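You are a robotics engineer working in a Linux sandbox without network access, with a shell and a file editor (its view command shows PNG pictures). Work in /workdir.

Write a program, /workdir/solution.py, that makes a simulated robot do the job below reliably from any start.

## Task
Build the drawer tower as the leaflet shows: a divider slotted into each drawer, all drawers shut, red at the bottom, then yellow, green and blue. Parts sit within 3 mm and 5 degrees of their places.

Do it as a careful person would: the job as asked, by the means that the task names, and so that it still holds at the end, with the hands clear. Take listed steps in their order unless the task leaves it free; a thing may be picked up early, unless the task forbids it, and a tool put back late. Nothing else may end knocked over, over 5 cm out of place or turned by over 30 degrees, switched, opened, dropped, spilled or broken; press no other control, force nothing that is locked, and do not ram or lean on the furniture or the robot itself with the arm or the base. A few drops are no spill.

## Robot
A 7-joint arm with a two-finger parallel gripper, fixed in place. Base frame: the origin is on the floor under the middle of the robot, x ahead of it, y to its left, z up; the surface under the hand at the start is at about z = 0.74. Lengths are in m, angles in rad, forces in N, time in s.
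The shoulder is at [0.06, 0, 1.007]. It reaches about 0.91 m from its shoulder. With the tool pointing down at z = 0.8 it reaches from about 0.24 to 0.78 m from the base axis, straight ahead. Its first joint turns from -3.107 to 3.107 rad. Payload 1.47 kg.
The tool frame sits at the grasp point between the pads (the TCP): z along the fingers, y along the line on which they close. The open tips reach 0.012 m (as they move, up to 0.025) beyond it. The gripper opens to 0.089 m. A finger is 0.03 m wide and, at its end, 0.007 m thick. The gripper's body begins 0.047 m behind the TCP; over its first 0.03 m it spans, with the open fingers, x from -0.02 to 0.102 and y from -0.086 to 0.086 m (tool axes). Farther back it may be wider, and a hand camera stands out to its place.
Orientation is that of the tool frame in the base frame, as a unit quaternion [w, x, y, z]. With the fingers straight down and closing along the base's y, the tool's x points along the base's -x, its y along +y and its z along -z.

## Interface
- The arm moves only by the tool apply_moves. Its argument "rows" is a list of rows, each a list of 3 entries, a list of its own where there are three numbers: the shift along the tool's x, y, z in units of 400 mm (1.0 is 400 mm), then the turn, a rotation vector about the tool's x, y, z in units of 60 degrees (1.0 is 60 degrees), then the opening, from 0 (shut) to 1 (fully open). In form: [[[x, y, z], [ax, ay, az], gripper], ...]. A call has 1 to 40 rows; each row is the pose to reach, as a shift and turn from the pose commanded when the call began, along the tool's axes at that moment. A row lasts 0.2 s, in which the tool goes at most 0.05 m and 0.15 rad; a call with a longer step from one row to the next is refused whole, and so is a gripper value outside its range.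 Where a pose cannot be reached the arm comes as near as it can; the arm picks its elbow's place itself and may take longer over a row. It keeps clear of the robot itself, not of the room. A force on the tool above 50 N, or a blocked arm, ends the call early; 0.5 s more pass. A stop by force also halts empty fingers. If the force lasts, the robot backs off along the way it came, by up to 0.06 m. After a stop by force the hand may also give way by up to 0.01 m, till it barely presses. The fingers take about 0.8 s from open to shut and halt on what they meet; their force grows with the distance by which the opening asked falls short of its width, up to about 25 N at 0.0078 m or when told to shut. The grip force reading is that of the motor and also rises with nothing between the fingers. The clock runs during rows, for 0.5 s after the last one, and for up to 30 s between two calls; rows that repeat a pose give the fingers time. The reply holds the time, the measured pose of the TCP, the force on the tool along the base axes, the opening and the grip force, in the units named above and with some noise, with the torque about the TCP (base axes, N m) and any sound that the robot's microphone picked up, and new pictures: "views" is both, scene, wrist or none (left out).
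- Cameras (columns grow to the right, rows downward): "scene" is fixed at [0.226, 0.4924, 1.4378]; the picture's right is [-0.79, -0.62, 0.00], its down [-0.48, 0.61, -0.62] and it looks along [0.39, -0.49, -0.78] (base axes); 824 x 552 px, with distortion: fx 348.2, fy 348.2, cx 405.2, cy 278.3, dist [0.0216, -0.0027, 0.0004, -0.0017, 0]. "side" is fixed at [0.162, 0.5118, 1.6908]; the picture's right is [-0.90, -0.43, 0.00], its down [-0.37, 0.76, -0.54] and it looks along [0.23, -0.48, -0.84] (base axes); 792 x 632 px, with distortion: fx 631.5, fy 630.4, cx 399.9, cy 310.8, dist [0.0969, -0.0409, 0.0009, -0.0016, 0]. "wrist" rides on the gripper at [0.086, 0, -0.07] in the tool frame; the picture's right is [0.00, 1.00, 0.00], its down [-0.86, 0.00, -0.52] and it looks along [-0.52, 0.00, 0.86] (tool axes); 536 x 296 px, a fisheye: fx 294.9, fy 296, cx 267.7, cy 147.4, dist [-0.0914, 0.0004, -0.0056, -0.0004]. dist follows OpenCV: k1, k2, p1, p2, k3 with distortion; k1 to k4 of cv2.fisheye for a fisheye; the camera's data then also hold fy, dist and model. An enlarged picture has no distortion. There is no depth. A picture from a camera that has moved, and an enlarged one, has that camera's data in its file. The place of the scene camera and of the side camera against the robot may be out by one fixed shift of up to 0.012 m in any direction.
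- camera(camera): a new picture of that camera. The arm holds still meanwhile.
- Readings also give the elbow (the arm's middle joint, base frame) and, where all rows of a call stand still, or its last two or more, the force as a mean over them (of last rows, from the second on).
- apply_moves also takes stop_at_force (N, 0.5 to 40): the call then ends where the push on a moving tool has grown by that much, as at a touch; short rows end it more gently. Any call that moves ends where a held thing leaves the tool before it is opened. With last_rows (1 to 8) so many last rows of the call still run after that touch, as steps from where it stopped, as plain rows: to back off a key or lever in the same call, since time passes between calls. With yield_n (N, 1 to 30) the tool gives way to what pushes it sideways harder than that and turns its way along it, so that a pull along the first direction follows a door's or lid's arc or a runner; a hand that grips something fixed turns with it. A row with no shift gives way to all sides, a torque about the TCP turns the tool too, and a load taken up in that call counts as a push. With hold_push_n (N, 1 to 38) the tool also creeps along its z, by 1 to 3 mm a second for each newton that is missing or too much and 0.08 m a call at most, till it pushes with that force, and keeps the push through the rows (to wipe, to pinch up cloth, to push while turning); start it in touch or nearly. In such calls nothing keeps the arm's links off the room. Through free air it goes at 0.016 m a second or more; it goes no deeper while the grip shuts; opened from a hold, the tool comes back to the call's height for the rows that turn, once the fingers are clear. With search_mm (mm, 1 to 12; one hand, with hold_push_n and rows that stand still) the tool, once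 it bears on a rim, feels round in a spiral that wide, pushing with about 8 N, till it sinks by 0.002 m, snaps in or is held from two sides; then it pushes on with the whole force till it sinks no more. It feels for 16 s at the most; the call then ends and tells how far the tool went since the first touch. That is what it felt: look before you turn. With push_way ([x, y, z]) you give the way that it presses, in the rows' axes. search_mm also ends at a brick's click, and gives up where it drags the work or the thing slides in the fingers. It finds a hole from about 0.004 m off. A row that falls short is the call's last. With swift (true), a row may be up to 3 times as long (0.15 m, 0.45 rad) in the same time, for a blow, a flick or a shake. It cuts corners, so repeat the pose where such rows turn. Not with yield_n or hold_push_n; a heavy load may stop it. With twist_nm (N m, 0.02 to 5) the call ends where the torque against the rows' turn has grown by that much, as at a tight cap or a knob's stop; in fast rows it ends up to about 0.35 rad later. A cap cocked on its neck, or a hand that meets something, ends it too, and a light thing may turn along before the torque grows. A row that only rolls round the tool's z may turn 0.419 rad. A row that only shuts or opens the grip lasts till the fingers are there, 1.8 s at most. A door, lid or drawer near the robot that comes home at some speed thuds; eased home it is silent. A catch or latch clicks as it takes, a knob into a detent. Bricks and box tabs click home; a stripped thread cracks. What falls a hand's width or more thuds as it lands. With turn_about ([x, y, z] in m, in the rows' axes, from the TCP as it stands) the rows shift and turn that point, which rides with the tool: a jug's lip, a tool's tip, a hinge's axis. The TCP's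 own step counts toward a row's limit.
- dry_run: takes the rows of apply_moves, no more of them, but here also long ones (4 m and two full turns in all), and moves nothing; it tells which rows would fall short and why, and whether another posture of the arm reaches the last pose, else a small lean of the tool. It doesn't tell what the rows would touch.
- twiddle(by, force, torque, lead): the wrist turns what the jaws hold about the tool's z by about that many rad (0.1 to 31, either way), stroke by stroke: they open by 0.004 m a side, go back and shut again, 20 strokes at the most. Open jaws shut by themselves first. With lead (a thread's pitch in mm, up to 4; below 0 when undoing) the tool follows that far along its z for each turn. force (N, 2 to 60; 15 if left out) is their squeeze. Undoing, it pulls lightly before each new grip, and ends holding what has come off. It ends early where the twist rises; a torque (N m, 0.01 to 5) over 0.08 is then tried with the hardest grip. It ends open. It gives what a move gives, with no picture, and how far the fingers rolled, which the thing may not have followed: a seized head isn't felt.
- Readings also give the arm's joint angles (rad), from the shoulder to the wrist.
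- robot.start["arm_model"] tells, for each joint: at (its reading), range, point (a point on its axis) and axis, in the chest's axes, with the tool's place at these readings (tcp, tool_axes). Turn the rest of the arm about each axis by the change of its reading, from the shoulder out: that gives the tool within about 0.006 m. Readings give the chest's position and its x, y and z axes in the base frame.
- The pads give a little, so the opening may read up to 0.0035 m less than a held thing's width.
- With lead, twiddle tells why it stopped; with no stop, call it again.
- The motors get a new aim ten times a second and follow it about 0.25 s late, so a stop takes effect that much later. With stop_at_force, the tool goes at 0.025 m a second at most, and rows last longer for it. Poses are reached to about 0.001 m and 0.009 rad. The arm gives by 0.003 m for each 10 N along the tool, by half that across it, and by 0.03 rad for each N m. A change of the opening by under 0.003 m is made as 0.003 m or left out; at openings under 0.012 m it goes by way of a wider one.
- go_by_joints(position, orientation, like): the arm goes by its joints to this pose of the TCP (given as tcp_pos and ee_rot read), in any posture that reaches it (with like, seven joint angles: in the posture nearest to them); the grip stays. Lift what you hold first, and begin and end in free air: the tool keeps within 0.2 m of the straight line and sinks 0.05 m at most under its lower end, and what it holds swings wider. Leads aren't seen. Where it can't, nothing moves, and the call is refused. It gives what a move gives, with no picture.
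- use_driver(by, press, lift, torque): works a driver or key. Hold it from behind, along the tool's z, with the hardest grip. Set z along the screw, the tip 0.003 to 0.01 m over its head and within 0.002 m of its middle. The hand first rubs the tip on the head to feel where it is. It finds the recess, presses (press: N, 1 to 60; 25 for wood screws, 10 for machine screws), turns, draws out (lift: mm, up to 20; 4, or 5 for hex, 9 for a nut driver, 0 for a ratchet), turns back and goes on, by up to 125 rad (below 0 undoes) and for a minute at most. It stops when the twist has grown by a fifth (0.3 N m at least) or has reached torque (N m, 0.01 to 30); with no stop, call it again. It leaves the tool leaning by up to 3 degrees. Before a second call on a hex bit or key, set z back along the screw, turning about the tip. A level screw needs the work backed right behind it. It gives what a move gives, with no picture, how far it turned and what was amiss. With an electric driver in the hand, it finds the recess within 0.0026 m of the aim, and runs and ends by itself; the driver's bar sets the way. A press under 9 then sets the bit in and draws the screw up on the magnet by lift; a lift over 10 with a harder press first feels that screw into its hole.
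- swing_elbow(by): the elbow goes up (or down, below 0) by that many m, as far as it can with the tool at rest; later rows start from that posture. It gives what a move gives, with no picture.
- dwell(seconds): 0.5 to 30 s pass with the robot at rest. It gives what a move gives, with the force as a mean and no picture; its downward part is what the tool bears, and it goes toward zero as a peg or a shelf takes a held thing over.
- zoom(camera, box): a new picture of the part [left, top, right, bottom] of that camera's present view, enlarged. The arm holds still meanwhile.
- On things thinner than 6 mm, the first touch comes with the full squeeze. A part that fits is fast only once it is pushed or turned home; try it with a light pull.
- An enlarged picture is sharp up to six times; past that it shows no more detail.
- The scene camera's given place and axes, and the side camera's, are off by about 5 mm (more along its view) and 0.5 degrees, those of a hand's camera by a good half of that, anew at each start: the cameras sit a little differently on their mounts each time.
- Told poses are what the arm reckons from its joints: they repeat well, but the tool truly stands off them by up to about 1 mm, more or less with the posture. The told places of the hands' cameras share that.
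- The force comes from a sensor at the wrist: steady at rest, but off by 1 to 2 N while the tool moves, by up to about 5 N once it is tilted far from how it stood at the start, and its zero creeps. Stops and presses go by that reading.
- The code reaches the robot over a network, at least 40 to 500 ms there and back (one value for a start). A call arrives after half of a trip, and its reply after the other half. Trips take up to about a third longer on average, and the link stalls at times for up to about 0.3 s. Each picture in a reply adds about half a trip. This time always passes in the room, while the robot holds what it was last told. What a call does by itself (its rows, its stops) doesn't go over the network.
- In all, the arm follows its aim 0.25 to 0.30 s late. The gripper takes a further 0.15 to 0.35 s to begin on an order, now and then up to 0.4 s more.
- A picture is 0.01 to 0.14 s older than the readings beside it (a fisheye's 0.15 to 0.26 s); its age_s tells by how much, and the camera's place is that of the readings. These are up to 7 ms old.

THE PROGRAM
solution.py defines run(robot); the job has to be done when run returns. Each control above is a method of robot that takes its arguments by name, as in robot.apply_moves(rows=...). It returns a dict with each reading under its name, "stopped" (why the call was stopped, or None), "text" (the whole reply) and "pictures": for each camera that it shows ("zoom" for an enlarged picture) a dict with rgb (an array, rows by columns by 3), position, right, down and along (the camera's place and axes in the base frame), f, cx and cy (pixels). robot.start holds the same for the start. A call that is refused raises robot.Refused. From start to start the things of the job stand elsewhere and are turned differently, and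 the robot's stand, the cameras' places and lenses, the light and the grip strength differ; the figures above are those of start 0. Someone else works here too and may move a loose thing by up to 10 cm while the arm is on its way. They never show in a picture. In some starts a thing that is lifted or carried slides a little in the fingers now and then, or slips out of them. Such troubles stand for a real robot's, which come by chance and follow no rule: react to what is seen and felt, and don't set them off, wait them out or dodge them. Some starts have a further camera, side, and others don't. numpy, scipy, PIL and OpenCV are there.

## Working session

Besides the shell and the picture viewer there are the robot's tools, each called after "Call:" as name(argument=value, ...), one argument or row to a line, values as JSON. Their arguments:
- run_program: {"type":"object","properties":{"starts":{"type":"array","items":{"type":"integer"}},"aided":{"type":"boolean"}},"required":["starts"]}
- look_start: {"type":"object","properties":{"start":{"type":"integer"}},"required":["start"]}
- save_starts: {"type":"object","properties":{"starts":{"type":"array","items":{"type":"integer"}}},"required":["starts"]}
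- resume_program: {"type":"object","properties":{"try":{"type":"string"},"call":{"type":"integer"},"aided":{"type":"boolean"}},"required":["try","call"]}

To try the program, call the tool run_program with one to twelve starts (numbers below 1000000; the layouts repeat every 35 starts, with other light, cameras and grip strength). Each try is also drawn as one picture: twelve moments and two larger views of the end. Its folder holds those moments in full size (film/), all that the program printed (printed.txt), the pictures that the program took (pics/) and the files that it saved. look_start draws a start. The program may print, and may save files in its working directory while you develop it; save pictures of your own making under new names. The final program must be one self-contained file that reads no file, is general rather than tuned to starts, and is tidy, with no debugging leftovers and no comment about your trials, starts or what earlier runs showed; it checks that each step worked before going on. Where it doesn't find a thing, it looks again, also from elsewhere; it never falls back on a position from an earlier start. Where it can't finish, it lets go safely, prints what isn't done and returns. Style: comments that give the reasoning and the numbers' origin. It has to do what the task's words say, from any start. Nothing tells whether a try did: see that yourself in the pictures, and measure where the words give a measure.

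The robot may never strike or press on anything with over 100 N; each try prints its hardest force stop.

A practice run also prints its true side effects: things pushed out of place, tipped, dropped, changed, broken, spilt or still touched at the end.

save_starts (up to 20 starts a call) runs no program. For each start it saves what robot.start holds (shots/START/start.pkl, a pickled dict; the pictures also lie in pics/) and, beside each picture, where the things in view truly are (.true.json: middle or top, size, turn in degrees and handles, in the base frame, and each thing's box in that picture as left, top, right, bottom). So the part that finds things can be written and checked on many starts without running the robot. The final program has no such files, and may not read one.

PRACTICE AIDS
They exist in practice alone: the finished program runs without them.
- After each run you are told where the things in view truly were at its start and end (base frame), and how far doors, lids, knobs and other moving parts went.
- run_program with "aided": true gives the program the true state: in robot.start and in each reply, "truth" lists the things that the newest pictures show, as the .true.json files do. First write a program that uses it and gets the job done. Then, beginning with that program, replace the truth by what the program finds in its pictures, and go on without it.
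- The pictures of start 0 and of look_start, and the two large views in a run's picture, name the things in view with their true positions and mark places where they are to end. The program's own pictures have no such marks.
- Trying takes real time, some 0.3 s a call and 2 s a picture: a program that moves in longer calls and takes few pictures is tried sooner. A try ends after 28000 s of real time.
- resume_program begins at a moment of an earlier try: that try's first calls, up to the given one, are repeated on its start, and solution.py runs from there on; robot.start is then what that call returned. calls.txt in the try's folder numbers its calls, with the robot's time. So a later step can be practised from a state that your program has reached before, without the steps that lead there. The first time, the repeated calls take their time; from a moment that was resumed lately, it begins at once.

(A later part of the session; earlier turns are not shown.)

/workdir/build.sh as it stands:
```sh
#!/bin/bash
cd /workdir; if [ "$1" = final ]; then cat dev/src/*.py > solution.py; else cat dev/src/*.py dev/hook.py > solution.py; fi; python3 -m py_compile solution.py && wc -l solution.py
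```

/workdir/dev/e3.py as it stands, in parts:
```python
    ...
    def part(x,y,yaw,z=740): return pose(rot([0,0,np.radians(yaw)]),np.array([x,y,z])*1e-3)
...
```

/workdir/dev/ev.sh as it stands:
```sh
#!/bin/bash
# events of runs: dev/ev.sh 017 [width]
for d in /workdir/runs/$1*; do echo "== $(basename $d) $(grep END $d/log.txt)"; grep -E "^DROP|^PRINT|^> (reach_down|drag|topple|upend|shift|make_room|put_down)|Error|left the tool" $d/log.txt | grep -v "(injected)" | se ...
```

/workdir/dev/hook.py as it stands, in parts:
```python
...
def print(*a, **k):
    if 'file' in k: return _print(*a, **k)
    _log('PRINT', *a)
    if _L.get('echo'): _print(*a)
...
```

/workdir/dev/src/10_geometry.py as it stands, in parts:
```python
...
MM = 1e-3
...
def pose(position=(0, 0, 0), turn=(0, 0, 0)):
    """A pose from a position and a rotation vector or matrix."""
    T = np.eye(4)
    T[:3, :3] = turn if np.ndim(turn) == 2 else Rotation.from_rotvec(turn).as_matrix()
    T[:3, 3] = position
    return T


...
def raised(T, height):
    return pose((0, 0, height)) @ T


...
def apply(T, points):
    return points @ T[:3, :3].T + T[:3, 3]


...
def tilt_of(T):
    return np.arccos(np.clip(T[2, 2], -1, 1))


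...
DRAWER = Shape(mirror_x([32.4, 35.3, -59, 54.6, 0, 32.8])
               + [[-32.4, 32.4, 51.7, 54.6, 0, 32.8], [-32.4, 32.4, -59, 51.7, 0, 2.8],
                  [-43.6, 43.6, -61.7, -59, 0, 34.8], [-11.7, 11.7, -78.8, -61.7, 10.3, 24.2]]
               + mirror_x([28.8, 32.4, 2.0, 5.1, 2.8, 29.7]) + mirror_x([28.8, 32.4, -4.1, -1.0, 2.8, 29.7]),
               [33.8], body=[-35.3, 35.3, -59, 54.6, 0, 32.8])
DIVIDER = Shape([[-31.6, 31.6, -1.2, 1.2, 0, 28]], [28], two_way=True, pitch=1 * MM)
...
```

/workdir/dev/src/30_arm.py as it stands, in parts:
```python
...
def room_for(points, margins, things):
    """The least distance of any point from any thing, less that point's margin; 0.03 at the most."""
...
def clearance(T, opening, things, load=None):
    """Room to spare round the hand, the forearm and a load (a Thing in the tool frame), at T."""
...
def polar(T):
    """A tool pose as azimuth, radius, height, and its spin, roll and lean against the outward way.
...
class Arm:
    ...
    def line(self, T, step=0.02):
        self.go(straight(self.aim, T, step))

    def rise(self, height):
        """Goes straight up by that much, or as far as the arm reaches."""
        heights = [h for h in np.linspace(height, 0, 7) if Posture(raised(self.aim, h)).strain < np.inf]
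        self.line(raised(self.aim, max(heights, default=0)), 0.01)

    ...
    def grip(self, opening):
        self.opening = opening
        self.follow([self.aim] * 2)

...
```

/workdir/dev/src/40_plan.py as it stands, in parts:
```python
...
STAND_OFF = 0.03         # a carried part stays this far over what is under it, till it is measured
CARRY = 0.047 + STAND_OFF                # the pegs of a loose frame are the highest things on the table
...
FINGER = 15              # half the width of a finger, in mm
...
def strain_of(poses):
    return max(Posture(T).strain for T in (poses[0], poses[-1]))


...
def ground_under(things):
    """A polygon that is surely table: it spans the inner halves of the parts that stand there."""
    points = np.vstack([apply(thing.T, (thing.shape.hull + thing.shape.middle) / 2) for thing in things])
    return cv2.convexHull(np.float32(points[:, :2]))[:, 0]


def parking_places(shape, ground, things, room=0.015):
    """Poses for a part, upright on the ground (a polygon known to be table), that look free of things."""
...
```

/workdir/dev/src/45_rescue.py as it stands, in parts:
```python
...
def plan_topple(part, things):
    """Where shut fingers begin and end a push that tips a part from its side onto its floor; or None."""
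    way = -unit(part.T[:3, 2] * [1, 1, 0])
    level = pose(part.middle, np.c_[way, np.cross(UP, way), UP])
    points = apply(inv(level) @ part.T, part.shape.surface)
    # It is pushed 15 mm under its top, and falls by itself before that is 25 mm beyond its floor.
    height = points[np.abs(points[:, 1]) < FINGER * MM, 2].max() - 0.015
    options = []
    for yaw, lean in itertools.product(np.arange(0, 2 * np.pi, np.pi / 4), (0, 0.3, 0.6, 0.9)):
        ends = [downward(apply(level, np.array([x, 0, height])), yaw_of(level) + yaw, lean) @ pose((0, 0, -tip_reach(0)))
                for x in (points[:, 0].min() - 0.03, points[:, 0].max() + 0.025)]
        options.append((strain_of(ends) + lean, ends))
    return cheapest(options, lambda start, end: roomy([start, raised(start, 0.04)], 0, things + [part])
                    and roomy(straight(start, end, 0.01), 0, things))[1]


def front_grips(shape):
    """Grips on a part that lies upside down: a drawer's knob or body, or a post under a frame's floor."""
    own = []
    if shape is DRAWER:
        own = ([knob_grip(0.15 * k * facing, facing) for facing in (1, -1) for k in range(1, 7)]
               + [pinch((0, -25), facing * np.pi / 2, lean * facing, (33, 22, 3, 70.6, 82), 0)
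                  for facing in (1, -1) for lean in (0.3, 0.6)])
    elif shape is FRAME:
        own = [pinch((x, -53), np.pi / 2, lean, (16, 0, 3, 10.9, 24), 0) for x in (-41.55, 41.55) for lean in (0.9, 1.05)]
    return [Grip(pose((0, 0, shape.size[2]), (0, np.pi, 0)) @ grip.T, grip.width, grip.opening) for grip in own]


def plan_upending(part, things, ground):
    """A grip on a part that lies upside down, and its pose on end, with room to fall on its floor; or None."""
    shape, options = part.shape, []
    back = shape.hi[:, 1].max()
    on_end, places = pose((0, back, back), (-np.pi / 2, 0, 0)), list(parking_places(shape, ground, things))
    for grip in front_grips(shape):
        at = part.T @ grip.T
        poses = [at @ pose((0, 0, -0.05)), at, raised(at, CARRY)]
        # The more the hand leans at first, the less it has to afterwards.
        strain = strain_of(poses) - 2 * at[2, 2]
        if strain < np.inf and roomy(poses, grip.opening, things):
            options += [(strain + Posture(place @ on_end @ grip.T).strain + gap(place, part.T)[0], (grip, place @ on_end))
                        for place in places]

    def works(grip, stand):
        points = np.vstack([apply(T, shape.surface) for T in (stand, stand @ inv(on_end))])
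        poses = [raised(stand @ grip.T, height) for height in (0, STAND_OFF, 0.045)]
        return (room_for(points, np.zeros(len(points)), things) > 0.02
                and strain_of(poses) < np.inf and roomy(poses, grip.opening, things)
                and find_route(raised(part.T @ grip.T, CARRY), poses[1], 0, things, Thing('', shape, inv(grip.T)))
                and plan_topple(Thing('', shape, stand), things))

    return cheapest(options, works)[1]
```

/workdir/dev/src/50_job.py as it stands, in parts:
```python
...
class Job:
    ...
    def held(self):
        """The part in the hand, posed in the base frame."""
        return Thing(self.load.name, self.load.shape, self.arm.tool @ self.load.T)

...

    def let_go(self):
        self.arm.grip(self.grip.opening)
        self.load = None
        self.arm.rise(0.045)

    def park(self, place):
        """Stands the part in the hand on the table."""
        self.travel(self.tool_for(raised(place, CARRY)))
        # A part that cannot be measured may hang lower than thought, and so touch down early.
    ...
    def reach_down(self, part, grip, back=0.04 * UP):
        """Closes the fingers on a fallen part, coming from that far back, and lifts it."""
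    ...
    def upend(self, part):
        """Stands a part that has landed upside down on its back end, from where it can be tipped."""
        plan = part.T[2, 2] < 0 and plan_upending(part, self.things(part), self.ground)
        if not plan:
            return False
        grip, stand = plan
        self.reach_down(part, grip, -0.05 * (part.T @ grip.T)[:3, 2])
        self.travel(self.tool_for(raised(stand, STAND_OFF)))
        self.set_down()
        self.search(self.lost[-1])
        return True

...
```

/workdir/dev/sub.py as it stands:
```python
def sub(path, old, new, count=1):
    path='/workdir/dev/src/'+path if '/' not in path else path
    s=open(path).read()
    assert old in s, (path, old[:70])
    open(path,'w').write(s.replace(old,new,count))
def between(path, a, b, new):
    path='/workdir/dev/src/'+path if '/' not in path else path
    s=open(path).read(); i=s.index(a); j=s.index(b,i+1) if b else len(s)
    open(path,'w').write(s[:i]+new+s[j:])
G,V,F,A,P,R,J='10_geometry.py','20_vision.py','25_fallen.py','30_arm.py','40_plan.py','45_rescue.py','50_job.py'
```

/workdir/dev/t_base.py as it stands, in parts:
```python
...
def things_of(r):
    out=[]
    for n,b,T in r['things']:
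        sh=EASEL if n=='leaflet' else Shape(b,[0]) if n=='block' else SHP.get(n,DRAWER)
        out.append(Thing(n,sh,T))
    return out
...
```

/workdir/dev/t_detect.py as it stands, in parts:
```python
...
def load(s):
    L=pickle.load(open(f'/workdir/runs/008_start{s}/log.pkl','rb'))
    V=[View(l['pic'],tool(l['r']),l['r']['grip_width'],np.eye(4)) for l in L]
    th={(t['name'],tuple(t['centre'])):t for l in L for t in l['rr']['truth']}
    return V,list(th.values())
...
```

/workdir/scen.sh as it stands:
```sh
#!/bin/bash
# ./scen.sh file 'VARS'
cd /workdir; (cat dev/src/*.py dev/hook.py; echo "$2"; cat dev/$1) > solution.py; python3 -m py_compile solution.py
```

```bash
cd /workdir/dev; python3 - <<'EOF'
from sub import *
sub(R, """    # It is pushed 15 mm under its top, and falls by itself before that is 25 mm beyond its floor.
    height = points[np.abs(points[:, 1]) < FINGER * MM, 2].max() - 0.015
""", """    # It is pushed at three quarters of its height, and falls by itself before that is 25 mm beyond its floor.
    height = points[np.abs(points[:, 1]) < FINGER * MM, 2].max() / 2
""")
sub(J, """    def let_go(self):
        self.arm.grip(self.grip.opening)
        self.load = None
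        self.arm.rise(0.045)
""", """    def let_go(self):
        arm, on_end = self.arm, self.load.shape is not DIVIDER and tilt_of(self.held().T) > 1
        arm.grip(self.grip.opening)
        self.load = None
        if on_end:                       # rising fingers would catch a drawer's front
            arm.line(arm.aim @ WITHDRAWN, 0.01)
        arm.rise(0.045)
""")
sub(J, "self.reach_down(part, grip, -0.05 * (part.T @ grip.T)[:3, 2])", "self.reach_down(part, grip, (part.T @ grip.T @ WITHDRAWN - part.T @ grip.T)[:3, 3])")
sub(R, "poses = [at @ pose((0, 0, -0.05)), at, raised(at, CARRY)]", "poses = [at @ WITHDRAWN, at, raised(at, CARRY)]")
sub(R, "poses = [raised(stand @ grip.T, height) for height in (0, STAND_OFF, 0.045)]", "at = stand @ grip.T\n        poses = [at, raised(at, STAND_OFF), at @ WITHDRAWN, raised(at @ WITHDRAWN, 0.045)]")
sub(R, "def front_grips(shape):", "WITHDRAWN = pose((0, 0, -0.055))            # so far back along the fingers, they are clear of such a part\n\n\ndef front_grips(shape):")
# scenario: push from the right side, whichever that is
EOF
cd ..; ./scen.sh scen_over.py "SEED=1; SHAPES=['drawer','frame']; TIERS=2"
```

```text
(no output)
```

Call:
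run_program(
  starts=[13,3],
  aided=true,
)

```text
start 13: the program ran to its end; ended at 1909 s after 705 calls; force stops 0; side effects: none; picture: runs/029_start13/film.png
truly, at the start (base frame, m): weighted foot plate middle [0.451, -0.077, 0.749], turned -52.0 degrees; tier frame middle [0.524, 0.065, 0.763], turned -91.0 degrees; red stacking drawer middle [0.623, -0.341, 0.757], turned -90.0 degrees; black divider middle [0.438, -0.514, 0.758], turned -75.0 degrees; tier frame middle [0.655, 0.023, 0.763], turned 0.0 degrees; yellow stacking drawer middle [0.455, -0.229, 0.757], turned -89.0 degrees; black divider middle [0.473, -0.505, 0.758], turned -75.0 degrees; tier frame middle [0.445, 0.251, 0.763], turned -154.0 degrees; green stacking drawer middle [0.624, -0.161, 0.757], turned -82.0 degrees; black divider middle [0.508, -0.495, 0.758], turned -75.0 degrees; tier frame middle [0.695, 0.167, 0.763], turned 99.0 degrees; blue stacking drawer middle [0.46, -0.346, 0.757], turned -92.0 degrees; black divider middle [0.543, -0.486, 0.758], turned -75.0 degrees; tower top cover middle [0.759, -0.516, 0.754], turned -43.0 degrees; divider block middle [0.49, -0.5, 0.746], turned -75.0 degrees
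truly, at the end (base frame, m): weighted foot plate middle [0.451, -0.077, 0.749], turned -52.0 degrees; tier frame middle [0.451, -0.077, 0.775], turned 128.0 degrees; red stacking drawer middle [0.462, -0.069, 0.772], turned 128.0 degrees; black divider middle [0.438, -0.514, 0.758], turned -75.0 degrees; tier frame middle [0.451, -0.077, 0.815], turned 128.0 degrees; yellow stacking drawer middle [0.462, -0.069, 0.812], turned 128.0 degrees; black divider middle [0.473, -0.505, 0.758], turned -75.0 degrees; tier frame middle [0.445, 0.251, 0.763], turned -154.0 degrees; green stacking drawer middle [0.624, -0.161, 0.757], turned -82.0 degrees; black divider middle [0.451, -0.078, 0.772], turned -51.0 degrees; tier frame middle [0.695, 0.167, 0.763], turned 99.0 degrees; blue stacking drawer middle [0.46, -0.346, 0.757], turned -92.0 degrees; black divider middle [0.543, -0.486, 0.758], turned -75.0 degrees; tower top cover middle [0.759, -0.516, 0.754], turned -43.0 degrees
truly, parts that move: door lever turns from 0 (shut) to 40 (open) degrees: -0 at the start, -0 to -0 on the way, -0 at the end

start 3: the program ran to its end; ended at 1971 s after 679 calls; force stops 0; side effects: none; picture: runs/029_start3/film.png
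truly, at the start (base frame, m): weighted foot plate middle [0.535, 0.025, 0.749], turned -43.0 degrees; tier frame middle [0.338, 0.155, 0.763], turned -132.0 degrees; red stacking drawer middle [0.575, -0.265, 0.757], turned -78.0 degrees; black divider middle [0.331, -0.367, 0.758], turned -100.0 degrees; tier frame middle [0.514, 0.185, 0.763], turned -113.0 degrees; yellow stacking drawer middle [0.35, -0.093, 0.757], turned -51.0 degrees; black divider middle [0.366, -0.374, 0.758], turned -100.0 degrees; tier frame middle [0.354, 0.439, 0.763], turned -150.0 degrees; green stacking drawer middle [0.529, -0.133, 0.757], turned -90.0 degrees; black divider middle [0.401, -0.38, 0.758], turned -100.0 degrees; tier frame middle [0.531, 0.365, 0.763], turned 23.0 degrees; blue stacking drawer middle [0.401, -0.241, 0.757], turned -92.0 degrees; black divider middle [0.437, -0.387, 0.758], turned -100.0 degrees; tower top cover middle [0.676, -0.408, 0.754], turned -14.0 degrees; divider block middle [0.384, -0.377, 0.746], turned -100.0 degrees
truly, at the end (base frame, m): weighted foot plate middle [0.535, 0.025, 0.749], turned -42.0 degrees; tier frame middle [0.338, 0.155, 0.763], turned -132.0 degrees; red stacking drawer middle [0.475, 0.163, 0.757], turned 180.0 degrees; black divider middle [0.331, -0.367, 0.758], turned -100.0 degrees; tier frame middle [0.535, 0.025, 0.775], turned 138.0 degrees; yellow stacking drawer middle [0.35, -0.093, 0.757], turned -51.0 degrees; black divider middle [0.366, -0.374, 0.758], turned -100.0 degrees; tier frame middle [0.354, 0.439, 0.763], turned -150.0 degrees; green stacking drawer middle [0.529, -0.133, 0.757], turned -90.0 degrees; black divider middle [0.401, -0.38, 0.758], turned -100.0 degrees; tier frame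 middle [0.531, 0.365, 0.763], turned 23.0 degrees; blue stacking drawer middle [0.401, -0.241, 0.757], turned -92.0 degrees; black divider middle [0.437, -0.387, 0.758], turned -100.0 degrees; tower top cover middle [0.676, -0.408, 0.754], turned -14.0 degrees; drawer tower leaflet middle [0.776, 0.04, 0.873], turned -103.0 degrees
```

```bash
cd /workdir; dev/ev.sh 029 70 | sed -E 's/f -?0\.[012][0-9] tilt[^;]*;off [0-9]*;//g; s/;off [0-2];/;/g' | cut -c1-1200
```

```text
== 029_start13 END 6 clock 1908.5 cpu 266

DROP red drawer over;[topple];f 0.45 tilt 3.12 [509. 108. 756.];[topple];[upend];[reach_down];f 0.40 tilt 1.57 [426.  95. 807.];f 0.34 tilt 1.57 [426.  95. 806.];f 0.41 tilt 1.57 [426.  96. 807.];f 0.42 tilt 1.57 [426.  95. 807.];f 0.36 tilt 1.57 [426.  96. 808.];f 0.43 tilt 1.57 [426.  95. 807.];[topple];f 0.41 tilt 0.00 [508.  96. 758.];f 0.47 tilt 0.00 [508.  96. 757.];
DROP yellow drawer over;[topple];f 0.42 tilt 3.12 [564.  85. 757.];f 0.30 tilt 3.12 [564.  85. 757.];f 0.40 tilt 3.13 [564.  85. 756.];f 0.31 tilt 3.12 [564.  85. 757.];f 0.41 tilt 3.12 [564.  85. 757.];f 0.39 tilt 3.12 [564.  85. 756.];f 0.40 tilt 3.13 [564.  85. 757.];f 0.42 tilt 3.12 [564.  85. 757.];[topple];[upend];[reach_down];f 0.41 tilt 1.57 [513. 112. 807.];f 0.31 tilt 1.57 [512. 111. 808.];f 0.42 tilt 1.57 [513. 112. 807.];f 0.31 tilt 1.57 [513. 112. 807.];f 0.43 tilt 1.57 [513. 112. 807.];f 0.43 tilt 1.57 [513. 112. 807.];f 0.43 tilt 1.57 [513. 112. 807.];[topple];f 0.41 tilt 0.00 [582.  72. 758.];f 0.44 tilt 0.00 [582.  72. 758.];f 0.43 tilt 0.00 [582.  72. 757.];f 0.42 tilt 0.01 [582.  72. 758.];f 0.45 tilt 0.00 [582.  72. 757.];Setback: end of scenario.;Not built in: divider, frame, green drawer, divider, frame, blue drawe;
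== 029_start3 END 2 clock 1970.9 cpu 268

DROP red drawer over;[topple];f 0.38 tilt 3.12 [474. 162. 756.];f 0.40 tilt 3.12 [474. 162. 756.];f 0.38 tilt 3.12 [474. 162. 756.];f 0.37 tilt 3.12 [475. 162. 756.];f 0.38 tilt 3.12 [474. 162. 756.];f 0.41 tilt 3.12 [474. 162. 756.];f 0.39 tilt 3.12 [474. 162. 756.];[topple];[upend];[shift];[shift];Setback: no way to take the fallen red drawer.;f 0.38 tilt 3.12 [474. 161. 756.];f 0.31 tilt 3.12 [475. 162. 756.];f 0.40 tilt 3.12 [474. 162. 756.];f 0.35 tilt 3.13 [475. 163. 756.];f 0.35 tilt 3.11 [474. 162. 756.];f 0.30 tilt 3.12 [474. 162. 757.];f 0.39 tilt 3.12 [474. 162. 756.];[topple];[upend];[shift];[shift];Setback: no way to take the fallen red drawer.;f 0.40 tilt 3.12 [474. 162. 756.];f 0.38 tilt 3.12 [474. 162. 756.];f 0.34 tilt 3.13 [475. 163. 756.];f 0.42 tilt 3.12 [474. 162. 756.];f 0.31 tilt 3.13 [474. 162. 757.];f 0.37 tilt 3.11 [474. 162. 756.];[topple];[upend];[shift];[shift];Setback: no way to take the fallen red drawer.;f 0.38 tilt 3.12 [474. 162. 756.];f -0.38 tilt 1.39 [278. 199. 787.];off 203;f 0.38 tilt 3.14 [474. 163. 757.];f 0.40 tilt 3.12 [474. 162. 756.];f -0.37 tilt 1.72 [334. 422. 808.];off 300;[topple];[upend];[shift];[shift];Setback: no way to take the f
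```

```bash
cd /workdir/dev; cat > t_up2.py <<'EOF'
from t_base import *
V=pickle.load(open('/workdir/runs/029_start3/views.pkl','rb'))
g=ground_under([t for t in things_of(V[14]) if t.name!='leaflet'])
r=[r for r in V if any(n=='red drawer' and T[2,2]<0 for n,b,T in r['things'])][-1]
th=things_of(r); part=[t for t in th if t.name=='red drawer'][0]; things=[t for t in th if t is not part]
print(part.T)
for grip in front_grips(DRAWER):
    at=part.T@grip.T; poses=[at@WITHDRAWN,at,raised(at,CARRY)]
    print(polar(at),round(strain_of(poses),2),[round(clearance(T,grip.opening,things)*1e3,1) for T in poses])
places=list(parking_places(DRAWER,g,things)); print(len(places))
back=DRAWER.hi[:,1].max(); on_end=pose((0,back,back),(-np.pi/2,0,0))
rs=[room_for(p,np.zeros(len(p)),things) for p in (np.vstack([apply(T,DRAWER.surface) for T in (pl,pl@on_end)]) for pl in places)]
print(np.sum(np.array(rs)>.02),np.sum(np.array(rs)>.01))
EOF
OMP_NUM_THREADS=1 python3 t_up2.py
```

```text
[[-1.    0.01  0.01  0.47]
 [ 0.01  1.   -0.02  0.17]
 [-0.01 -0.02 -1.    0.77]
 [ 0.    0.    0.    1.  ]]
[ 0.22  0.42  0.77  1.35 -0.01  0.13] 0 [np.float64(13.2), np.float64(-5.4), 30.0]
[ 0.21  0.42  0.77  1.35 -0.01  0.28] 0 [np.float64(6.9), np.float64(-9.0), 30.0]
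[ 0.21  0.42  0.77  1.36 -0.01  0.43] 0 [np.float64(1.9), np.float64(-6.9), 30.0]
[ 0.2   0.42  0.77  1.36 -0.01  0.58] 0 [np.float64(-2.9), np.float64(-7.2), 30.0]
[ 0.2   0.42  0.77  1.37 -0.01  0.73] 0 [np.float64(-3.0), np.float64(-8.9), 30.0]
[ 0.2   0.42  0.77  1.37 -0.01  0.88] 0 [np.float64(-2.9), np.float64(-9.2), 30.0]
[ 0.22  0.42  0.77 -1.8   0.01 -0.13] 0 [np.float64(13.2), np.float64(-5.4), 30.0]
[ 0.21  0.42  0.77 -1.79  0.01 -0.28] 0 [np.float64(6.9), np.float64(-9.0), 30.0]
[ 0.21  0.42  0.77 -1.78  0.01 -0.43] 0 [np.float64(1.9), np.float64(-8.9), 30.0]
[ 0.2   0.42  0.77 -1.78  0.01 -0.58] 0 [np.float64(-2.9), np.float64(-8.4), 30.0]
[ 0.2   0.42  0.77 -1.77  0.01 -0.73] 0 [np.float64(-3.0), np.float64(-9.2), np.float64(20.3)]
[ 0.2   0.42  0.77 -1.77  0.01 -0.88] 0 [np.float64(-3.4), np.float64(-23.3), np.float64(2.4)]
[ 0.34  0.44  0.77  1.22 -0.01  0.28] 0 [np.float64(26.4), np.float64(2.8), 30.0]
[ 0.34  0.44  0.77  1.22 -0.01  0.58] 0 [np.float64(17.4), np.float64(-0.9), 30.0]
[ 0.34  0.44  0.77 -1.92  0.01 -0.28] 0 [np.float64(26.4), np.float64(-8.6), 30.0]
[ 0.34  0.44  0.77 -1.92  0.01 -0.58] 0 [np.float64(-1.0), np.float64(-10.7), np.float64(27.0)]
792
176 298
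```

```bash
cd /workdir; ./build.sh
```

```text
2305 solution.py
```

Call:
run_program(
  starts=[35,36,37,38,39,40,41,42,43,44],
)

```text
start 35: the program ran to its end; ended at 826 s after 440 calls; force stops 0; side effects: none; picture: runs/030_start35/film.png
truly, at the start (base frame, m): weighted foot plate middle [0.597, 0.064, 0.749], turned -155.0 degrees; tier frame middle [0.429, 0.179, 0.763], turned -89.0 degrees; red stacking drawer middle [0.653, -0.266, 0.757], turned 22.0 degrees; black divider middle [0.343, -0.362, 0.758], turned -87.0 degrees; tier frame middle [0.43, 0.035, 0.763], turned 142.0 degrees; yellow stacking drawer middle [0.424, -0.12, 0.757], turned -87.0 degrees; black divider middle [0.379, -0.36, 0.758], turned -87.0 degrees; tier frame middle [0.606, 0.253, 0.763], turned 2.0 degrees; green stacking drawer middle [0.62, -0.091, 0.757], turned -88.0 degrees; black divider middle [0.415, -0.358, 0.758], turned -87.0 degrees; tier frame middle [0.459, 0.416, 0.763], turned -66.0 degrees; blue stacking drawer middle [0.403, -0.239, 0.757], turned -97.0 degrees; black divider middle [0.451, -0.356, 0.758], turned -87.0 degrees; tower top cover middle [0.603, -0.435, 0.754], turned 60.0 degrees; divider block middle [0.397, -0.359, 0.746], turned -87.0 degrees
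truly, at the end (base frame, m): weighted foot plate middle [0.597, 0.064, 0.749], turned -155.0 degrees; tier frame middle [0.597, 0.065, 0.855], turned 25.0 degrees; red stacking drawer middle [0.602, 0.052, 0.772], turned 25.0 degrees; black divider middle [0.596, 0.065, 0.892], turned 25.0 degrees; tier frame middle [0.597, 0.064, 0.775], turned 25.0 degrees; yellow stacking drawer middle [0.603, 0.053, 0.812], turned 25.0 degrees; black divider middle [0.596, 0.065, 0.852], turned 25.0 degrees; tier frame middle [0.597, 0.065, 0.815], turned 25.0 degrees; green stacking drawer middle [0.602, 0.053, 0.852], turned 25.0 degrees; black divider middle [0.597, 0.064, 0.812], turned 25.0 degrees; tier frame middle [0.597, 0.065, 0.895], turned 25.0 degrees; blue stacking drawer middle [0.602, 0.053, 0.892], turned 25.0 degrees; black divider middle [0.596, 0.065, 0.772], turned 25.0 degrees; tower top cover middle [0.597, 0.065, 0.926], turned 25.0 degrees

start 36: the program ran to its end; ended at 786 s after 393 calls; force stops 0; side effects: none; picture: runs/030_start36/film.png
truly, at the start (base frame, m): weighted foot plate middle [0.451, 0.024, 0.749], turned -36.0 degrees; tier frame middle [0.349, 0.185, 0.763], turned -78.0 degrees; red stacking drawer middle [0.544, -0.239, 0.757], turned -89.0 degrees; black divider middle [0.36, -0.384, 0.758], turned -81.0 degrees; tier frame middle [0.528, 0.17, 0.763], turned -95.0 degrees; yellow stacking drawer middle [0.356, -0.124, 0.757], turned -93.0 degrees; black divider middle [0.396, -0.379, 0.758], turned -81.0 degrees; tier frame middle [0.363, 0.361, 0.763], turned 42.0 degrees; green stacking drawer middle [0.549, -0.126, 0.757], turned -90.0 degrees; black divider middle [0.431, -0.373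, 0.758], turned -81.0 degrees; tier frame middle [0.546, 0.357, 0.763], turned -7.0 degrees; blue stacking drawer middle [0.36, -0.244, 0.757], turned -91.0 degrees; black divider middle [0.467, -0.367, 0.758], turned -81.0 degrees; tower top cover middle [0.708, -0.265, 0.754], turned -177.0 degrees; divider block middle [0.414, -0.376, 0.746], turned -81.0 degrees
truly, at the end (base frame, m): weighted foot plate middle [0.451, 0.024, 0.749], turned -36.0 degrees; tier frame middle [0.451, 0.024, 0.815], turned 144.0 degrees; red stacking drawer middle [0.458, 0.035, 0.772], turned 144.0 degrees; black divider middle [0.451, 0.024, 0.892], turned -36.0 degrees; tier frame middle [0.451, 0.024, 0.775], turned 144.0 degrees; yellow stacking drawer middle [0.459, 0.035, 0.812], turned 144.0 degrees; black divider middle [0.451, 0.025, 0.852], turned -36.0 degrees; tier frame middle [0.451, 0.024, 0.895], turned 144.0 degrees; green stacking drawer middle [0.459, 0.035, 0.852], turned 144.0 degrees; black divider middle [0.451, 0.025, 0.812], turned -36.0 degrees; tier frame middle [0.451, 0.024, 0.855], turned 144.0 degrees; blue stacking drawer middle [0.459, 0.034, 0.892], turned 144.0 degrees; black divider middle [0.45, 0.024, 0.772], turned -36.0 degrees; tower top cover middle [0.451, 0.024, 0.926], turned 144.0 degrees

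start 37: the program ran to its end; ended at 775 s after 418 calls; force stops 0; side effects: none; picture: runs/030_start37/film.png
truly, at the start (base frame, m): weighted foot plate middle [0.705, -0.071, 0.749], turned -116.0 degrees; tier frame middle [0.478, 0.067, 0.763], turned -58.0 degrees; red stacking drawer middle [0.712, -0.38, 0.757], turned 164.0 degrees; black divider middle [0.474, -0.455, 0.758], turned -90.0 degrees; tier frame middle [0.678, 0.07, 0.763], turned -95.0 degrees; yellow stacking drawer middle [0.504, -0.185, 0.757], turned -108.0 degrees; black divider middle [0.51, -0.455, 0.758], turned -90.0 degrees; tier frame middle [0.546, 0.299, 0.763], turned -92.0 degrees; green stacking drawer middle [0.714, -0.219, 0.757], turned -98.0 degrees; black divider middle [0.546, -0.455, 0.758], turned -90.0 degrees; tier frame middle [0.733, 0.212, 0.763], turned 93.0 degrees; blue stacking drawer middle [0.527, -0.321, 0.757], turned -79.0 degrees; black divider middle [0.582, -0.455, 0.758], turned -90.0 degrees; tower top cover middle [0.732, -0.553, 0.754], turned 125.0 degrees; divider block middle [0.528, -0.455, 0.746], turned -90.0 degrees
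truly, at the end (base frame, m): weighted foot plate middle [0.705, -0.071, 0.749], turned -116.0 degrees; tier frame middle [0.704, -0.072, 0.815], turned -116.0 degrees; red stacking drawer middle [0.693, -0.065, 0.772], turned -116.0 degrees; black divider middle [0.704, -0.073, 0.892], turned -116.0 degrees; tier frame middle [0.705, -0.072, 0.775], turned -116.0 degrees; yellow stacking drawer middle [0.693, -0.066, 0.812], turned -116.0 degrees; black divider middle [0.705, -0.072, 0.812], turned -116.0 degrees; tier frame middle [0.704, -0.072, 0.855], turned -116.0 degrees; green stacking drawer middle [0.692, -0.067, 0.852], turned -116.0 degrees; black divider middle [0.705, -0.071, 0.772], turned -116.0 degrees; tier frame middle [0.704, -0.072, 0.895], turned -116.0 degrees; blue stacking drawer middle [0.692, -0.067, 0.892], turned -116.0 degrees; black divider middle [0.703, -0.073, 0.852], turned 64.0 degrees; tower top cover middle [0.704, -0.072, 0.926], turned -116.0 degrees
truly, parts that move: door lever turns from 0 (shut) to 40 (open) degrees: -0 at the start, -0 to -0 on the way, -0 at the end

start 38: the program ran to its end; ended at 976 s after 470 calls; force stops 0; side effects: none; picture: runs/030_start38/film.png
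truly, at the start (base frame, m): weighted foot plate middle [0.535, 0.025, 0.749], turned -43.0 degrees; tier frame middle [0.338, 0.155, 0.763], turned -132.0 degrees; red stacking drawer middle [0.575, -0.265, 0.757], turned -78.0 degrees; black divider middle [0.331, -0.367, 0.758], turned -100.0 degrees; tier frame middle [0.514, 0.185, 0.763], turned -113.0 degrees; yellow stacking drawer middle [0.35, -0.093, 0.757], turned -51.0 degrees; black divider middle [0.366, -0.374, 0.758], turned -100.0 degrees; tier frame middle [0.354, 0.439, 0.763], turned -150.0 degrees; green stacking drawer middle [0.529, -0.133, 0.757], turned -90.0 degrees; black divider middle [0.401, -0.38, 0.758], turned -100.0 degrees; tier frame middle [0.531, 0.365, 0.763], turned 23.0 degrees; blue stacking drawer middle [0.401, -0.241, 0.757], turned -92.0 degrees; black divider middle [0.437, -0.387, 0.758], turned -100.0 degrees; tower top cover middle [0.676, -0.408, 0.754], turned -14.0 degrees; divider block middle [0.384, -0.377, 0.746], turned -100.0 degrees
truly, at the end (base frame, m): weighted foot plate middle [0.535, 0.025, 0.749], turned -43.0 degrees; tier frame middle [0.534, 0.025, 0.815], turned 138.0 degrees; red stacking drawer middle [0.544, 0.034, 0.772], turned 137.0 degrees; black divider middle [0.535, 0.023, 0.892], turned -43.0 degrees; tier frame middle [0.534, 0.025, 0.775], turned 137.0 degrees; yellow stacking drawer middle [0.544, 0.034, 0.812], turned 138.0 degrees; black divider middle [0.535, 0.024, 0.852], turned -42.0 degrees; tier frame middle [0.535, 0.024, 0.895], turned 137.0 degrees; green stacking drawer middle [0.544, 0.034, 0.852], turned 138.0 degrees; black divider middle [0.535, 0.023, 0.812], turned -42.0 degrees; tier frame middle [0.535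, 0.024, 0.855], turned 137.0 degrees; blue stacking drawer middle [0.544, 0.033, 0.892], turned 137.0 degrees; black divider middle [0.535, 0.024, 0.772], turned -43.0 degrees; tower top cover middle [0.535, 0.024, 0.926], turned -43.0 degrees; drawer tower leaflet middle [0.776, 0.04, 0.873], turned -103.0 degrees
truly, parts that move: door lever turns from 0 (shut) to 40 (open) degrees: -0 at the start, -0 to -0 on the way, -0 at the end

start 39: the program ran to its end; ended at 1027 s after 482 calls; force stops 0; side effects: none; picture: runs/030_start39/film.png
truly, at the start (base frame, m): weighted foot plate middle [0.737, 0.08, 0.749], turned -85.0 degrees; tier frame middle [0.547, 0.1, 0.763], turned -20.0 degrees; red stacking drawer middle [0.852, -0.196, 0.757], turned -84.0 degrees; black divider middle [0.504, -0.345, 0.758], turned -80.0 degrees; tier frame middle [0.703, 0.222, 0.763], turned -101.0 degrees; yellow stacking drawer middle [0.607, -0.054, 0.757], turned 87.0 degrees; black divider middle [0.539, -0.338, 0.758], turned -80.0 degrees; tier frame middle [0.563, 0.371, 0.763], turned 135.0 degrees; green stacking drawer middle [0.771, -0.061, 0.757], turned 102.0 degrees; black divider middle [0.575, -0.332, 0.758], turned -80.0 degrees; tier frame middle [0.713, 0.471, 0.763], turned -179.0 degrees; blue stacking drawer middle [0.637, -0.201, 0.757], turned -109.0 degrees; black divider middle [0.61, -0.326, 0.758], turned -80.0 degrees; tower top cover middle [0.832, -0.406, 0.754], turned -90.0 degrees; divider block middle [0.557, -0.335, 0.746], turned -80.0 degrees
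truly, at the end (base frame, m): weighted foot plate middle [0.737, 0.08, 0.749], turned -85.0 degrees; tier frame middle [0.737, 0.081, 0.775], turned -85.0 degrees; red stacking drawer middle [0.724, 0.079, 0.772], turned -85.0 degrees; black divider middle [0.738, 0.082, 0.892], turned -85.0 degrees; tier frame middle [0.738, 0.081, 0.815], turned -85.0 degrees; yellow stacking drawer middle [0.725, 0.08, 0.812], turned -85.0 degrees; black divider middle [0.738, 0.081, 0.852], turned -85.0 degrees; tier frame middle [0.738, 0.081, 0.855], turned -85.0 degrees; green stacking drawer middle [0.725, 0.08, 0.852], turned -85.0 degrees; black divider middle [0.738, 0.081, 0.812], turned -85.0 degrees; tier frame middle [0.738, 0.081, 0.895], turned -85.0 degrees; blue stacking drawer middle [0.725, 0.08, 0.892], turned -85.0 degrees; black divider middle [0.737, 0.08, 0.772], turned -85.0 degrees; tower top cover middle [0.738, 0.081, 0.926], turned -85.0 degrees
truly, parts that move: door lever turns from 0 (shut) to 40 (open) degrees: -0 at the start, -0 to -0 on the way, -0 at the end

start 40: the program ran to its end; ended at 803 s after 448 calls; force stops 0; side effects: none; picture: runs/030_start40/film.png
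truly, at the start (base frame, m): weighted foot plate middle [0.65, 0.018, 0.749], turned 111.0 degrees; tier frame middle [0.494, 0.025, 0.763], turned -164.0 degrees; red stacking drawer middle [0.818, -0.26, 0.757], turned -135.0 degrees; black divider middle [0.441, -0.357, 0.758], turned -103.0 degrees; tier frame middle [0.666, 0.178, 0.763], turned -146.0 degrees; yellow stacking drawer middle [0.464, -0.112, 0.757], turned -87.0 degrees; black divider middle [0.477, -0.365, 0.758], turned -103.0 degrees; tier frame middle [0.491, 0.303, 0.763], turned 45.0 degrees; green stacking drawer middle [0.645, -0.139, 0.757], turned -89.0 degrees; black divider middle [0.512, -0.373, 0.758], turned -103.0 degrees; tier frame middle [0.642, 0.351, 0.763], turned -1.0 degrees; blue stacking drawer middle [0.443, -0.234, 0.757], turned -96.0 degrees; black divider middle [0.547, -0.382, 0.758], turned -103.0 degrees; tower top cover middle [0.678, -0.439, 0.754], turned 58.0 degrees; divider block middle [0.494, -0.369, 0.746], turned -103.0 degrees
truly, at the end (base frame, m): weighted foot plate middle [0.65, 0.018, 0.749], turned 111.0 degrees; tier frame middle [0.65, 0.018, 0.775], turned -69.0 degrees; red stacking drawer middle [0.637, 0.013, 0.772], turned -69.0 degrees; black divider middle [0.651, 0.019, 0.852], turned -69.0 degrees; tier frame middle [0.65, 0.018, 0.815], turned -69.0 degrees; yellow stacking drawer middle [0.638, 0.013, 0.812], turned -69.0 degrees; black divider middle [0.649, 0.017, 0.772], turned -69.0 degrees; tier frame middle [0.651, 0.018, 0.855], turned -69.0 degrees; green stacking drawer middle [0.638, 0.014, 0.852], turned -69.0 degrees; black divider middle [0.651, 0.018, 0.812], turned -69.0 degrees; tier frame middle [0.651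, 0.018, 0.895], turned -69.0 degrees; blue stacking drawer middle [0.639, 0.014, 0.892], turned -69.0 degrees; black divider middle [0.651, 0.019, 0.892], turned -69.0 degrees; tower top cover middle [0.651, 0.018, 0.926], turned 111.0 degrees

start 41: the program ran to its end; ended at 731 s after 383 calls; force stops 0; side effects: none; picture: runs/030_start41/film.png
truly, at the start (base frame, m): weighted foot plate middle [0.639, -0.017, 0.749], turned 63.0 degrees; tier frame middle [0.471, 0.061, 0.763], turned -104.0 degrees; red stacking drawer middle [0.626, -0.286, 0.757], turned -82.0 degrees; black divider middle [0.426, -0.432, 0.758], turned -73.0 degrees; tier frame middle [0.652, 0.14, 0.763], turned 7.0 degrees; yellow stacking drawer middle [0.461, -0.112, 0.757], turned -102.0 degrees; black divider middle [0.461, -0.422, 0.758], turned -73.0 degrees; tier frame middle [0.475, 0.325, 0.763], turned 96.0 degrees; green stacking drawer middle [0.656, -0.16, 0.757], turned -83.0 degrees; black divider middle [0.495, -0.412, 0.758], turned -73.0 degrees; tier frame middle [0.664, 0.328, 0.763], turned 155.0 degrees; blue stacking drawer middle [0.45, -0.237, 0.757], turned 90.0 degrees; black divider middle [0.529, -0.401, 0.758], turned -73.0 degrees; tower top cover middle [0.716, -0.444, 0.754], turned 141.0 degrees
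truly, at the end (base frame, m): weighted foot plate middle [0.639, -0.017, 0.749], turned 63.0 degrees; tier frame middle [0.639, -0.017, 0.775], turned -117.0 degrees; red stacking drawer middle [0.628, -0.011, 0.772], turned -117.0 degrees; black divider middle [0.639, -0.018, 0.892], turned 63.0 degrees; tier frame middle [0.639, -0.017, 0.815], turned -117.0 degrees; yellow stacking drawer middle [0.627, -0.011, 0.812], turned -117.0 degrees; black divider middle [0.639, -0.017, 0.852], turned -118.0 degrees; tier frame middle [0.639, -0.017, 0.855], turned -117.0 degrees; green stacking drawer middle [0.628, -0.011, 0.852], turned -117.0 degrees; black divider middle [0.638, -0.017, 0.812], turned -117.0 degrees; tier frame middle [0.639, -0.017, 0.895], turned -117.0 degrees; blue stacking drawer middle [0.627, -0.012, 0.892], turned -117.0 degrees; black divider middle [0.639, -0.017, 0.772], turned -117.0 degrees; tower top cover middle [0.639, -0.017, 0.926], turned 63.0 degrees
truly, parts that move: door lever turns from 0 (shut) to 40 (open) degrees: -0 at the start, -0 to -0 on the way, -0 at the end

start 42: the program ran to its end; ended at 626 s after 351 calls; force stops 0; side effects: none; picture: runs/030_start42/film.png
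truly, at the start (base frame, m): weighted foot plate middle [0.535, -0.008, 0.749], turned 80.0 degrees; tier frame middle [0.339, 0.128, 0.763], turned -152.0 degrees; red stacking drawer middle [0.591, -0.309, 0.757], turned -89.0 degrees; black divider middle [0.314, -0.42, 0.758], turned -95.0 degrees; tier frame middle [0.583, 0.143, 0.763], turned -75.0 degrees; yellow stacking drawer middle [0.368, -0.049, 0.757], turned -3.0 degrees; black divider middle [0.35, -0.423, 0.758], turned -95.0 degrees; tier frame middle [0.365, 0.346, 0.763], turned -98.0 degrees; green stacking drawer middle [0.532, -0.162, 0.757], turned -85.0 degrees; black divider middle [0.386, -0.426, 0.758], turned -95.0 degrees; tier frame middle [0.653, 0.307, 0.763], turned -40.0 degrees; blue stacking drawer middle [0.352, -0.278, 0.757], turned -109.0 degrees; black divider middle [0.422, -0.429, 0.758], turned -95.0 degrees; tower top cover middle [0.61, -0.47, 0.754], turned -127.0 degrees; divider block middle [0.368, -0.424, 0.746], turned -95.0 degrees
truly, at the end (base frame, m): weighted foot plate middle [0.535, -0.008, 0.749], turned 80.0 degrees; tier frame middle [0.535, -0.009, 0.775], turned -100.0 degrees; red stacking drawer middle [0.522, -0.007, 0.772], turned -100.0 degrees; black divider middle [0.536, -0.01, 0.892], turned -100.0 degrees; tier frame middle [0.536, -0.009, 0.815], turned -100.0 degrees; yellow stacking drawer middle [0.522, -0.006, 0.812], turned -100.0 degrees; black divider middle [0.536, -0.009, 0.852], turned -100.0 degrees; tier frame middle [0.536, -0.009, 0.855], turned -100.0 degrees; green stacking drawer middle [0.523, -0.007, 0.852], turned -100.0 degrees; black divider middle [0.536, -0.008, 0.812], turned -100.0 degrees; tier frame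 middle [0.536, -0.009, 0.895], turned -100.0 degrees; blue stacking drawer middle [0.523, -0.007, 0.892], turned -100.0 degrees; black divider middle [0.535, -0.009, 0.772], turned -100.0 degrees; tower top cover middle [0.536, -0.009, 0.926], turned -100.0 degrees
truly, parts that move: door lever turns from 0 (shut) to 40 (open) degrees: -0 at the start, -0 to -0 on the way, -0 at the end

start 43: the program ran to its end; ended at 832 s after 425 calls; force stops 0; side effects: none; picture: runs/030_start43/film.png
truly, at the start (base frame, m): weighted foot plate middle [0.589, -0.034, 0.749], turned 79.0 degrees; tier frame middle [0.62, 0.139, 0.763], turned 46.0 degrees; red stacking drawer middle [0.779, -0.339, 0.757], turned -40.0 degrees; black divider middle [0.5, -0.446, 0.758], turned -94.0 degrees; tier frame middle [0.791, 0.037, 0.763], turned 88.0 degrees; yellow stacking drawer middle [0.544, -0.165, 0.757], turned -82.0 degrees; black divider middle [0.536, -0.448, 0.758], turned -94.0 degrees; tier frame middle [0.538, 0.378, 0.763], turned -86.0 degrees; green stacking drawer middle [0.749, -0.185, 0.757], turned -93.0 degrees; black divider middle [0.572, -0.451, 0.758], turned -94.0 degrees; tier frame middle [0.707, 0.324, 0.763], turned 56.0 degrees; blue stacking drawer middle [0.587, -0.292, 0.757], turned -92.0 degrees; black divider middle [0.608, -0.453, 0.758], turned -94.0 degrees; tower top cover middle [0.724, -0.532, 0.754], turned -57.0 degrees
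truly, at the end (base frame, m): weighted foot plate middle [0.589, -0.034, 0.749], turned 79.0 degrees; tier frame middle [0.589, -0.034, 0.775], turned -101.0 degrees; red stacking drawer middle [0.577, -0.032, 0.772], turned -101.0 degrees; black divider middle [0.59, -0.034, 0.772], turned -101.0 degrees; tier frame middle [0.589, -0.034, 0.895], turned -101.0 degrees; yellow stacking drawer middle [0.577, -0.031, 0.812], turned -101.0 degrees; black divider middle [0.59, -0.034, 0.812], turned -101.0 degrees; tier frame middle [0.589, -0.034, 0.815], turned -101.0 degrees; green stacking drawer middle [0.576, -0.032, 0.852], turned -101.0 degrees; black divider middle [0.589, -0.034, 0.852], turned -101.0 degrees; tier frame middle [0.589, -0.034, 0.855], turned -101.0 degrees; blue stacking drawer middle [0.576, -0.031, 0.892], turned -101.0 degrees; black divider middle [0.589, -0.034, 0.892], turned -101.0 degrees; tower top cover middle [0.589, -0.034, 0.926], turned -101.0 degrees
truly, parts that move: door lever turns from 0 (shut) to 40 (open) degrees: -0 at the start, -0 to -0 on the way, -0 at the end

start 44: the program ran to its end; ended at 1186 s after 603 calls; force stops 0; side effects: none; picture: runs/030_start44/film.png
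truly, at the start (base frame, m): weighted foot plate middle [0.708, -0.09, 0.749], turned -74.0 degrees; tier frame middle [0.488, -0.062, 0.763], turned 92.0 degrees; red stacking drawer middle [0.721, -0.357, 0.757], turned -86.0 degrees; black divider middle [0.47, -0.456, 0.758], turned -106.0 degrees; tier frame middle [0.634, 0.095, 0.763], turned 177.0 degrees; yellow stacking drawer middle [0.504, -0.215, 0.757], turned -85.0 degrees; black divider middle [0.505, -0.465, 0.758], turned -106.0 degrees; tier frame middle [0.542, 0.266, 0.763], turned -25.0 degrees; green stacking drawer middle [0.671, -0.22, 0.757], turned -94.0 degrees; black divider middle [0.539, -0.475, 0.758], turned -106.0 degrees; tier frame middle [0.717, 0.247, 0.763], turned -166.0 degrees; blue stacking drawer middle [0.539, -0.337, 0.757], turned -97.0 degrees; black divider middle [0.574, -0.484, 0.758], turned -106.0 degrees; tower top cover middle [0.735, -0.505, 0.754], turned -102.0 degrees; divider block middle [0.522, -0.47, 0.746], turned -106.0 degrees
truly, at the end (base frame, m): weighted foot plate middle [0.708, -0.09, 0.749], turned -74.0 degrees; tier frame middle [0.708, -0.089, 0.775], turned -74.0 degrees; red stacking drawer middle [0.696, -0.092, 0.772], turned -74.0 degrees; black divider middle [0.707, -0.09, 0.812], turned 106.0 degrees; tier frame middle [0.708, -0.089, 0.815], turned -74.0 degrees; yellow stacking drawer middle [0.694, -0.093, 0.812], turned -74.0 degrees; black divider middle [0.708, -0.088, 0.772], turned -74.0 degrees; tier frame middle [0.708, -0.089, 0.855], turned -74.0 degrees; green stacking drawer middle [0.696, -0.093, 0.852], turned -75.0 degrees; black divider middle [0.708, -0.089, 0.852], turned -75.0 degrees; tier frame middle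 [0.708, -0.09, 0.895], turned -74.0 degrees; blue stacking drawer middle [0.696, -0.093, 0.892], turned -74.0 degrees; black divider middle [0.708, -0.089, 0.892], turned -74.0 degrees; tower top cover middle [0.708, -0.09, 0.926], turned -74.0 degrees
```

```bash
cd /workdir; dev/ev.sh 030 80 | sed -E 's/f -?0\.[012][0-9] tilt[^;]*;//g' | cut -c1-900
```

```text
== 030_start35 END 14 clock 825.6 cpu 80

NATURAL t=609;Setback: a move ended early: stopped in row 17: the held thing left the tool.;f 0.64 tilt 1.51 [ 445. -281.  742.];[reach_down];f 0.64 tilt 0.01 [ 436. -268.  755.];The tower is built.;
== 030_start36 END 14 clock 786.0 cpu 63
The tower is built.;
== 030_start37 END 14 clock 775.3 cpu 78
[shift];Setback: the red drawer is not where it was.;[shift];[shift];The tower is built.;
== 030_start38 END 14 clock 975.9 cpu 92
[shift];Setback: the yellow drawer is not where it was.;[shift];[shift];The tower is built.;
== 030_start39 END 14 clock 1026.6 cpu 92
[shift];[shift];[shift];Setback: the divider has slid too far in the fingers.;[put_down];f 0.68 tilt 0.00 [ 539. -227.  755.];[shift];The tower is built.;
== 030_start40 END 14 clock 803.0 cpu 87
Setback: the red drawer has slid too far in the fingers.;[put_down];Setback: there is nothing under the red drawer.;[put_down];The tower is built.;
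== 030_start41 END 14 clock 730.9 cpu 65
[shift];The tower is built.;
== 030_start42 END 14 clock 626.3 cpu 60
The tower is built.;
== 030_start43 END 14 clock 831.5 cpu 77
[shift];Setback: the frame is not where it was.;[shift];The tower is built.;
== 030_start44 END 14 clock 1186.2 cpu 156

NATURAL t=128;Setback: a move ended early: stopped in row 5: the held thing left the tool.;f 0.58 tilt 0.08 [676. -87. 781.];[topple];[upend];[shift];
NATURAL t=506;Setback: a move ended early: stopped in row 15: the held thing left the tool.;f 0.50 tilt 1.55 [ 633. -338.  741.];[reach_down];f 0.65 tilt 1.57 [ 505. -232.  741.];[reach_down];
NATURAL t=675;Setback: a move ended early: stopped in row 5: the held thing left the tool.;f 0.60 tilt 1.54 [ 496. -274.  741.];[reach_down];f 0.55 tilt 0.01 [ 506. -234.  754.];[shift];The tower is built.;
```

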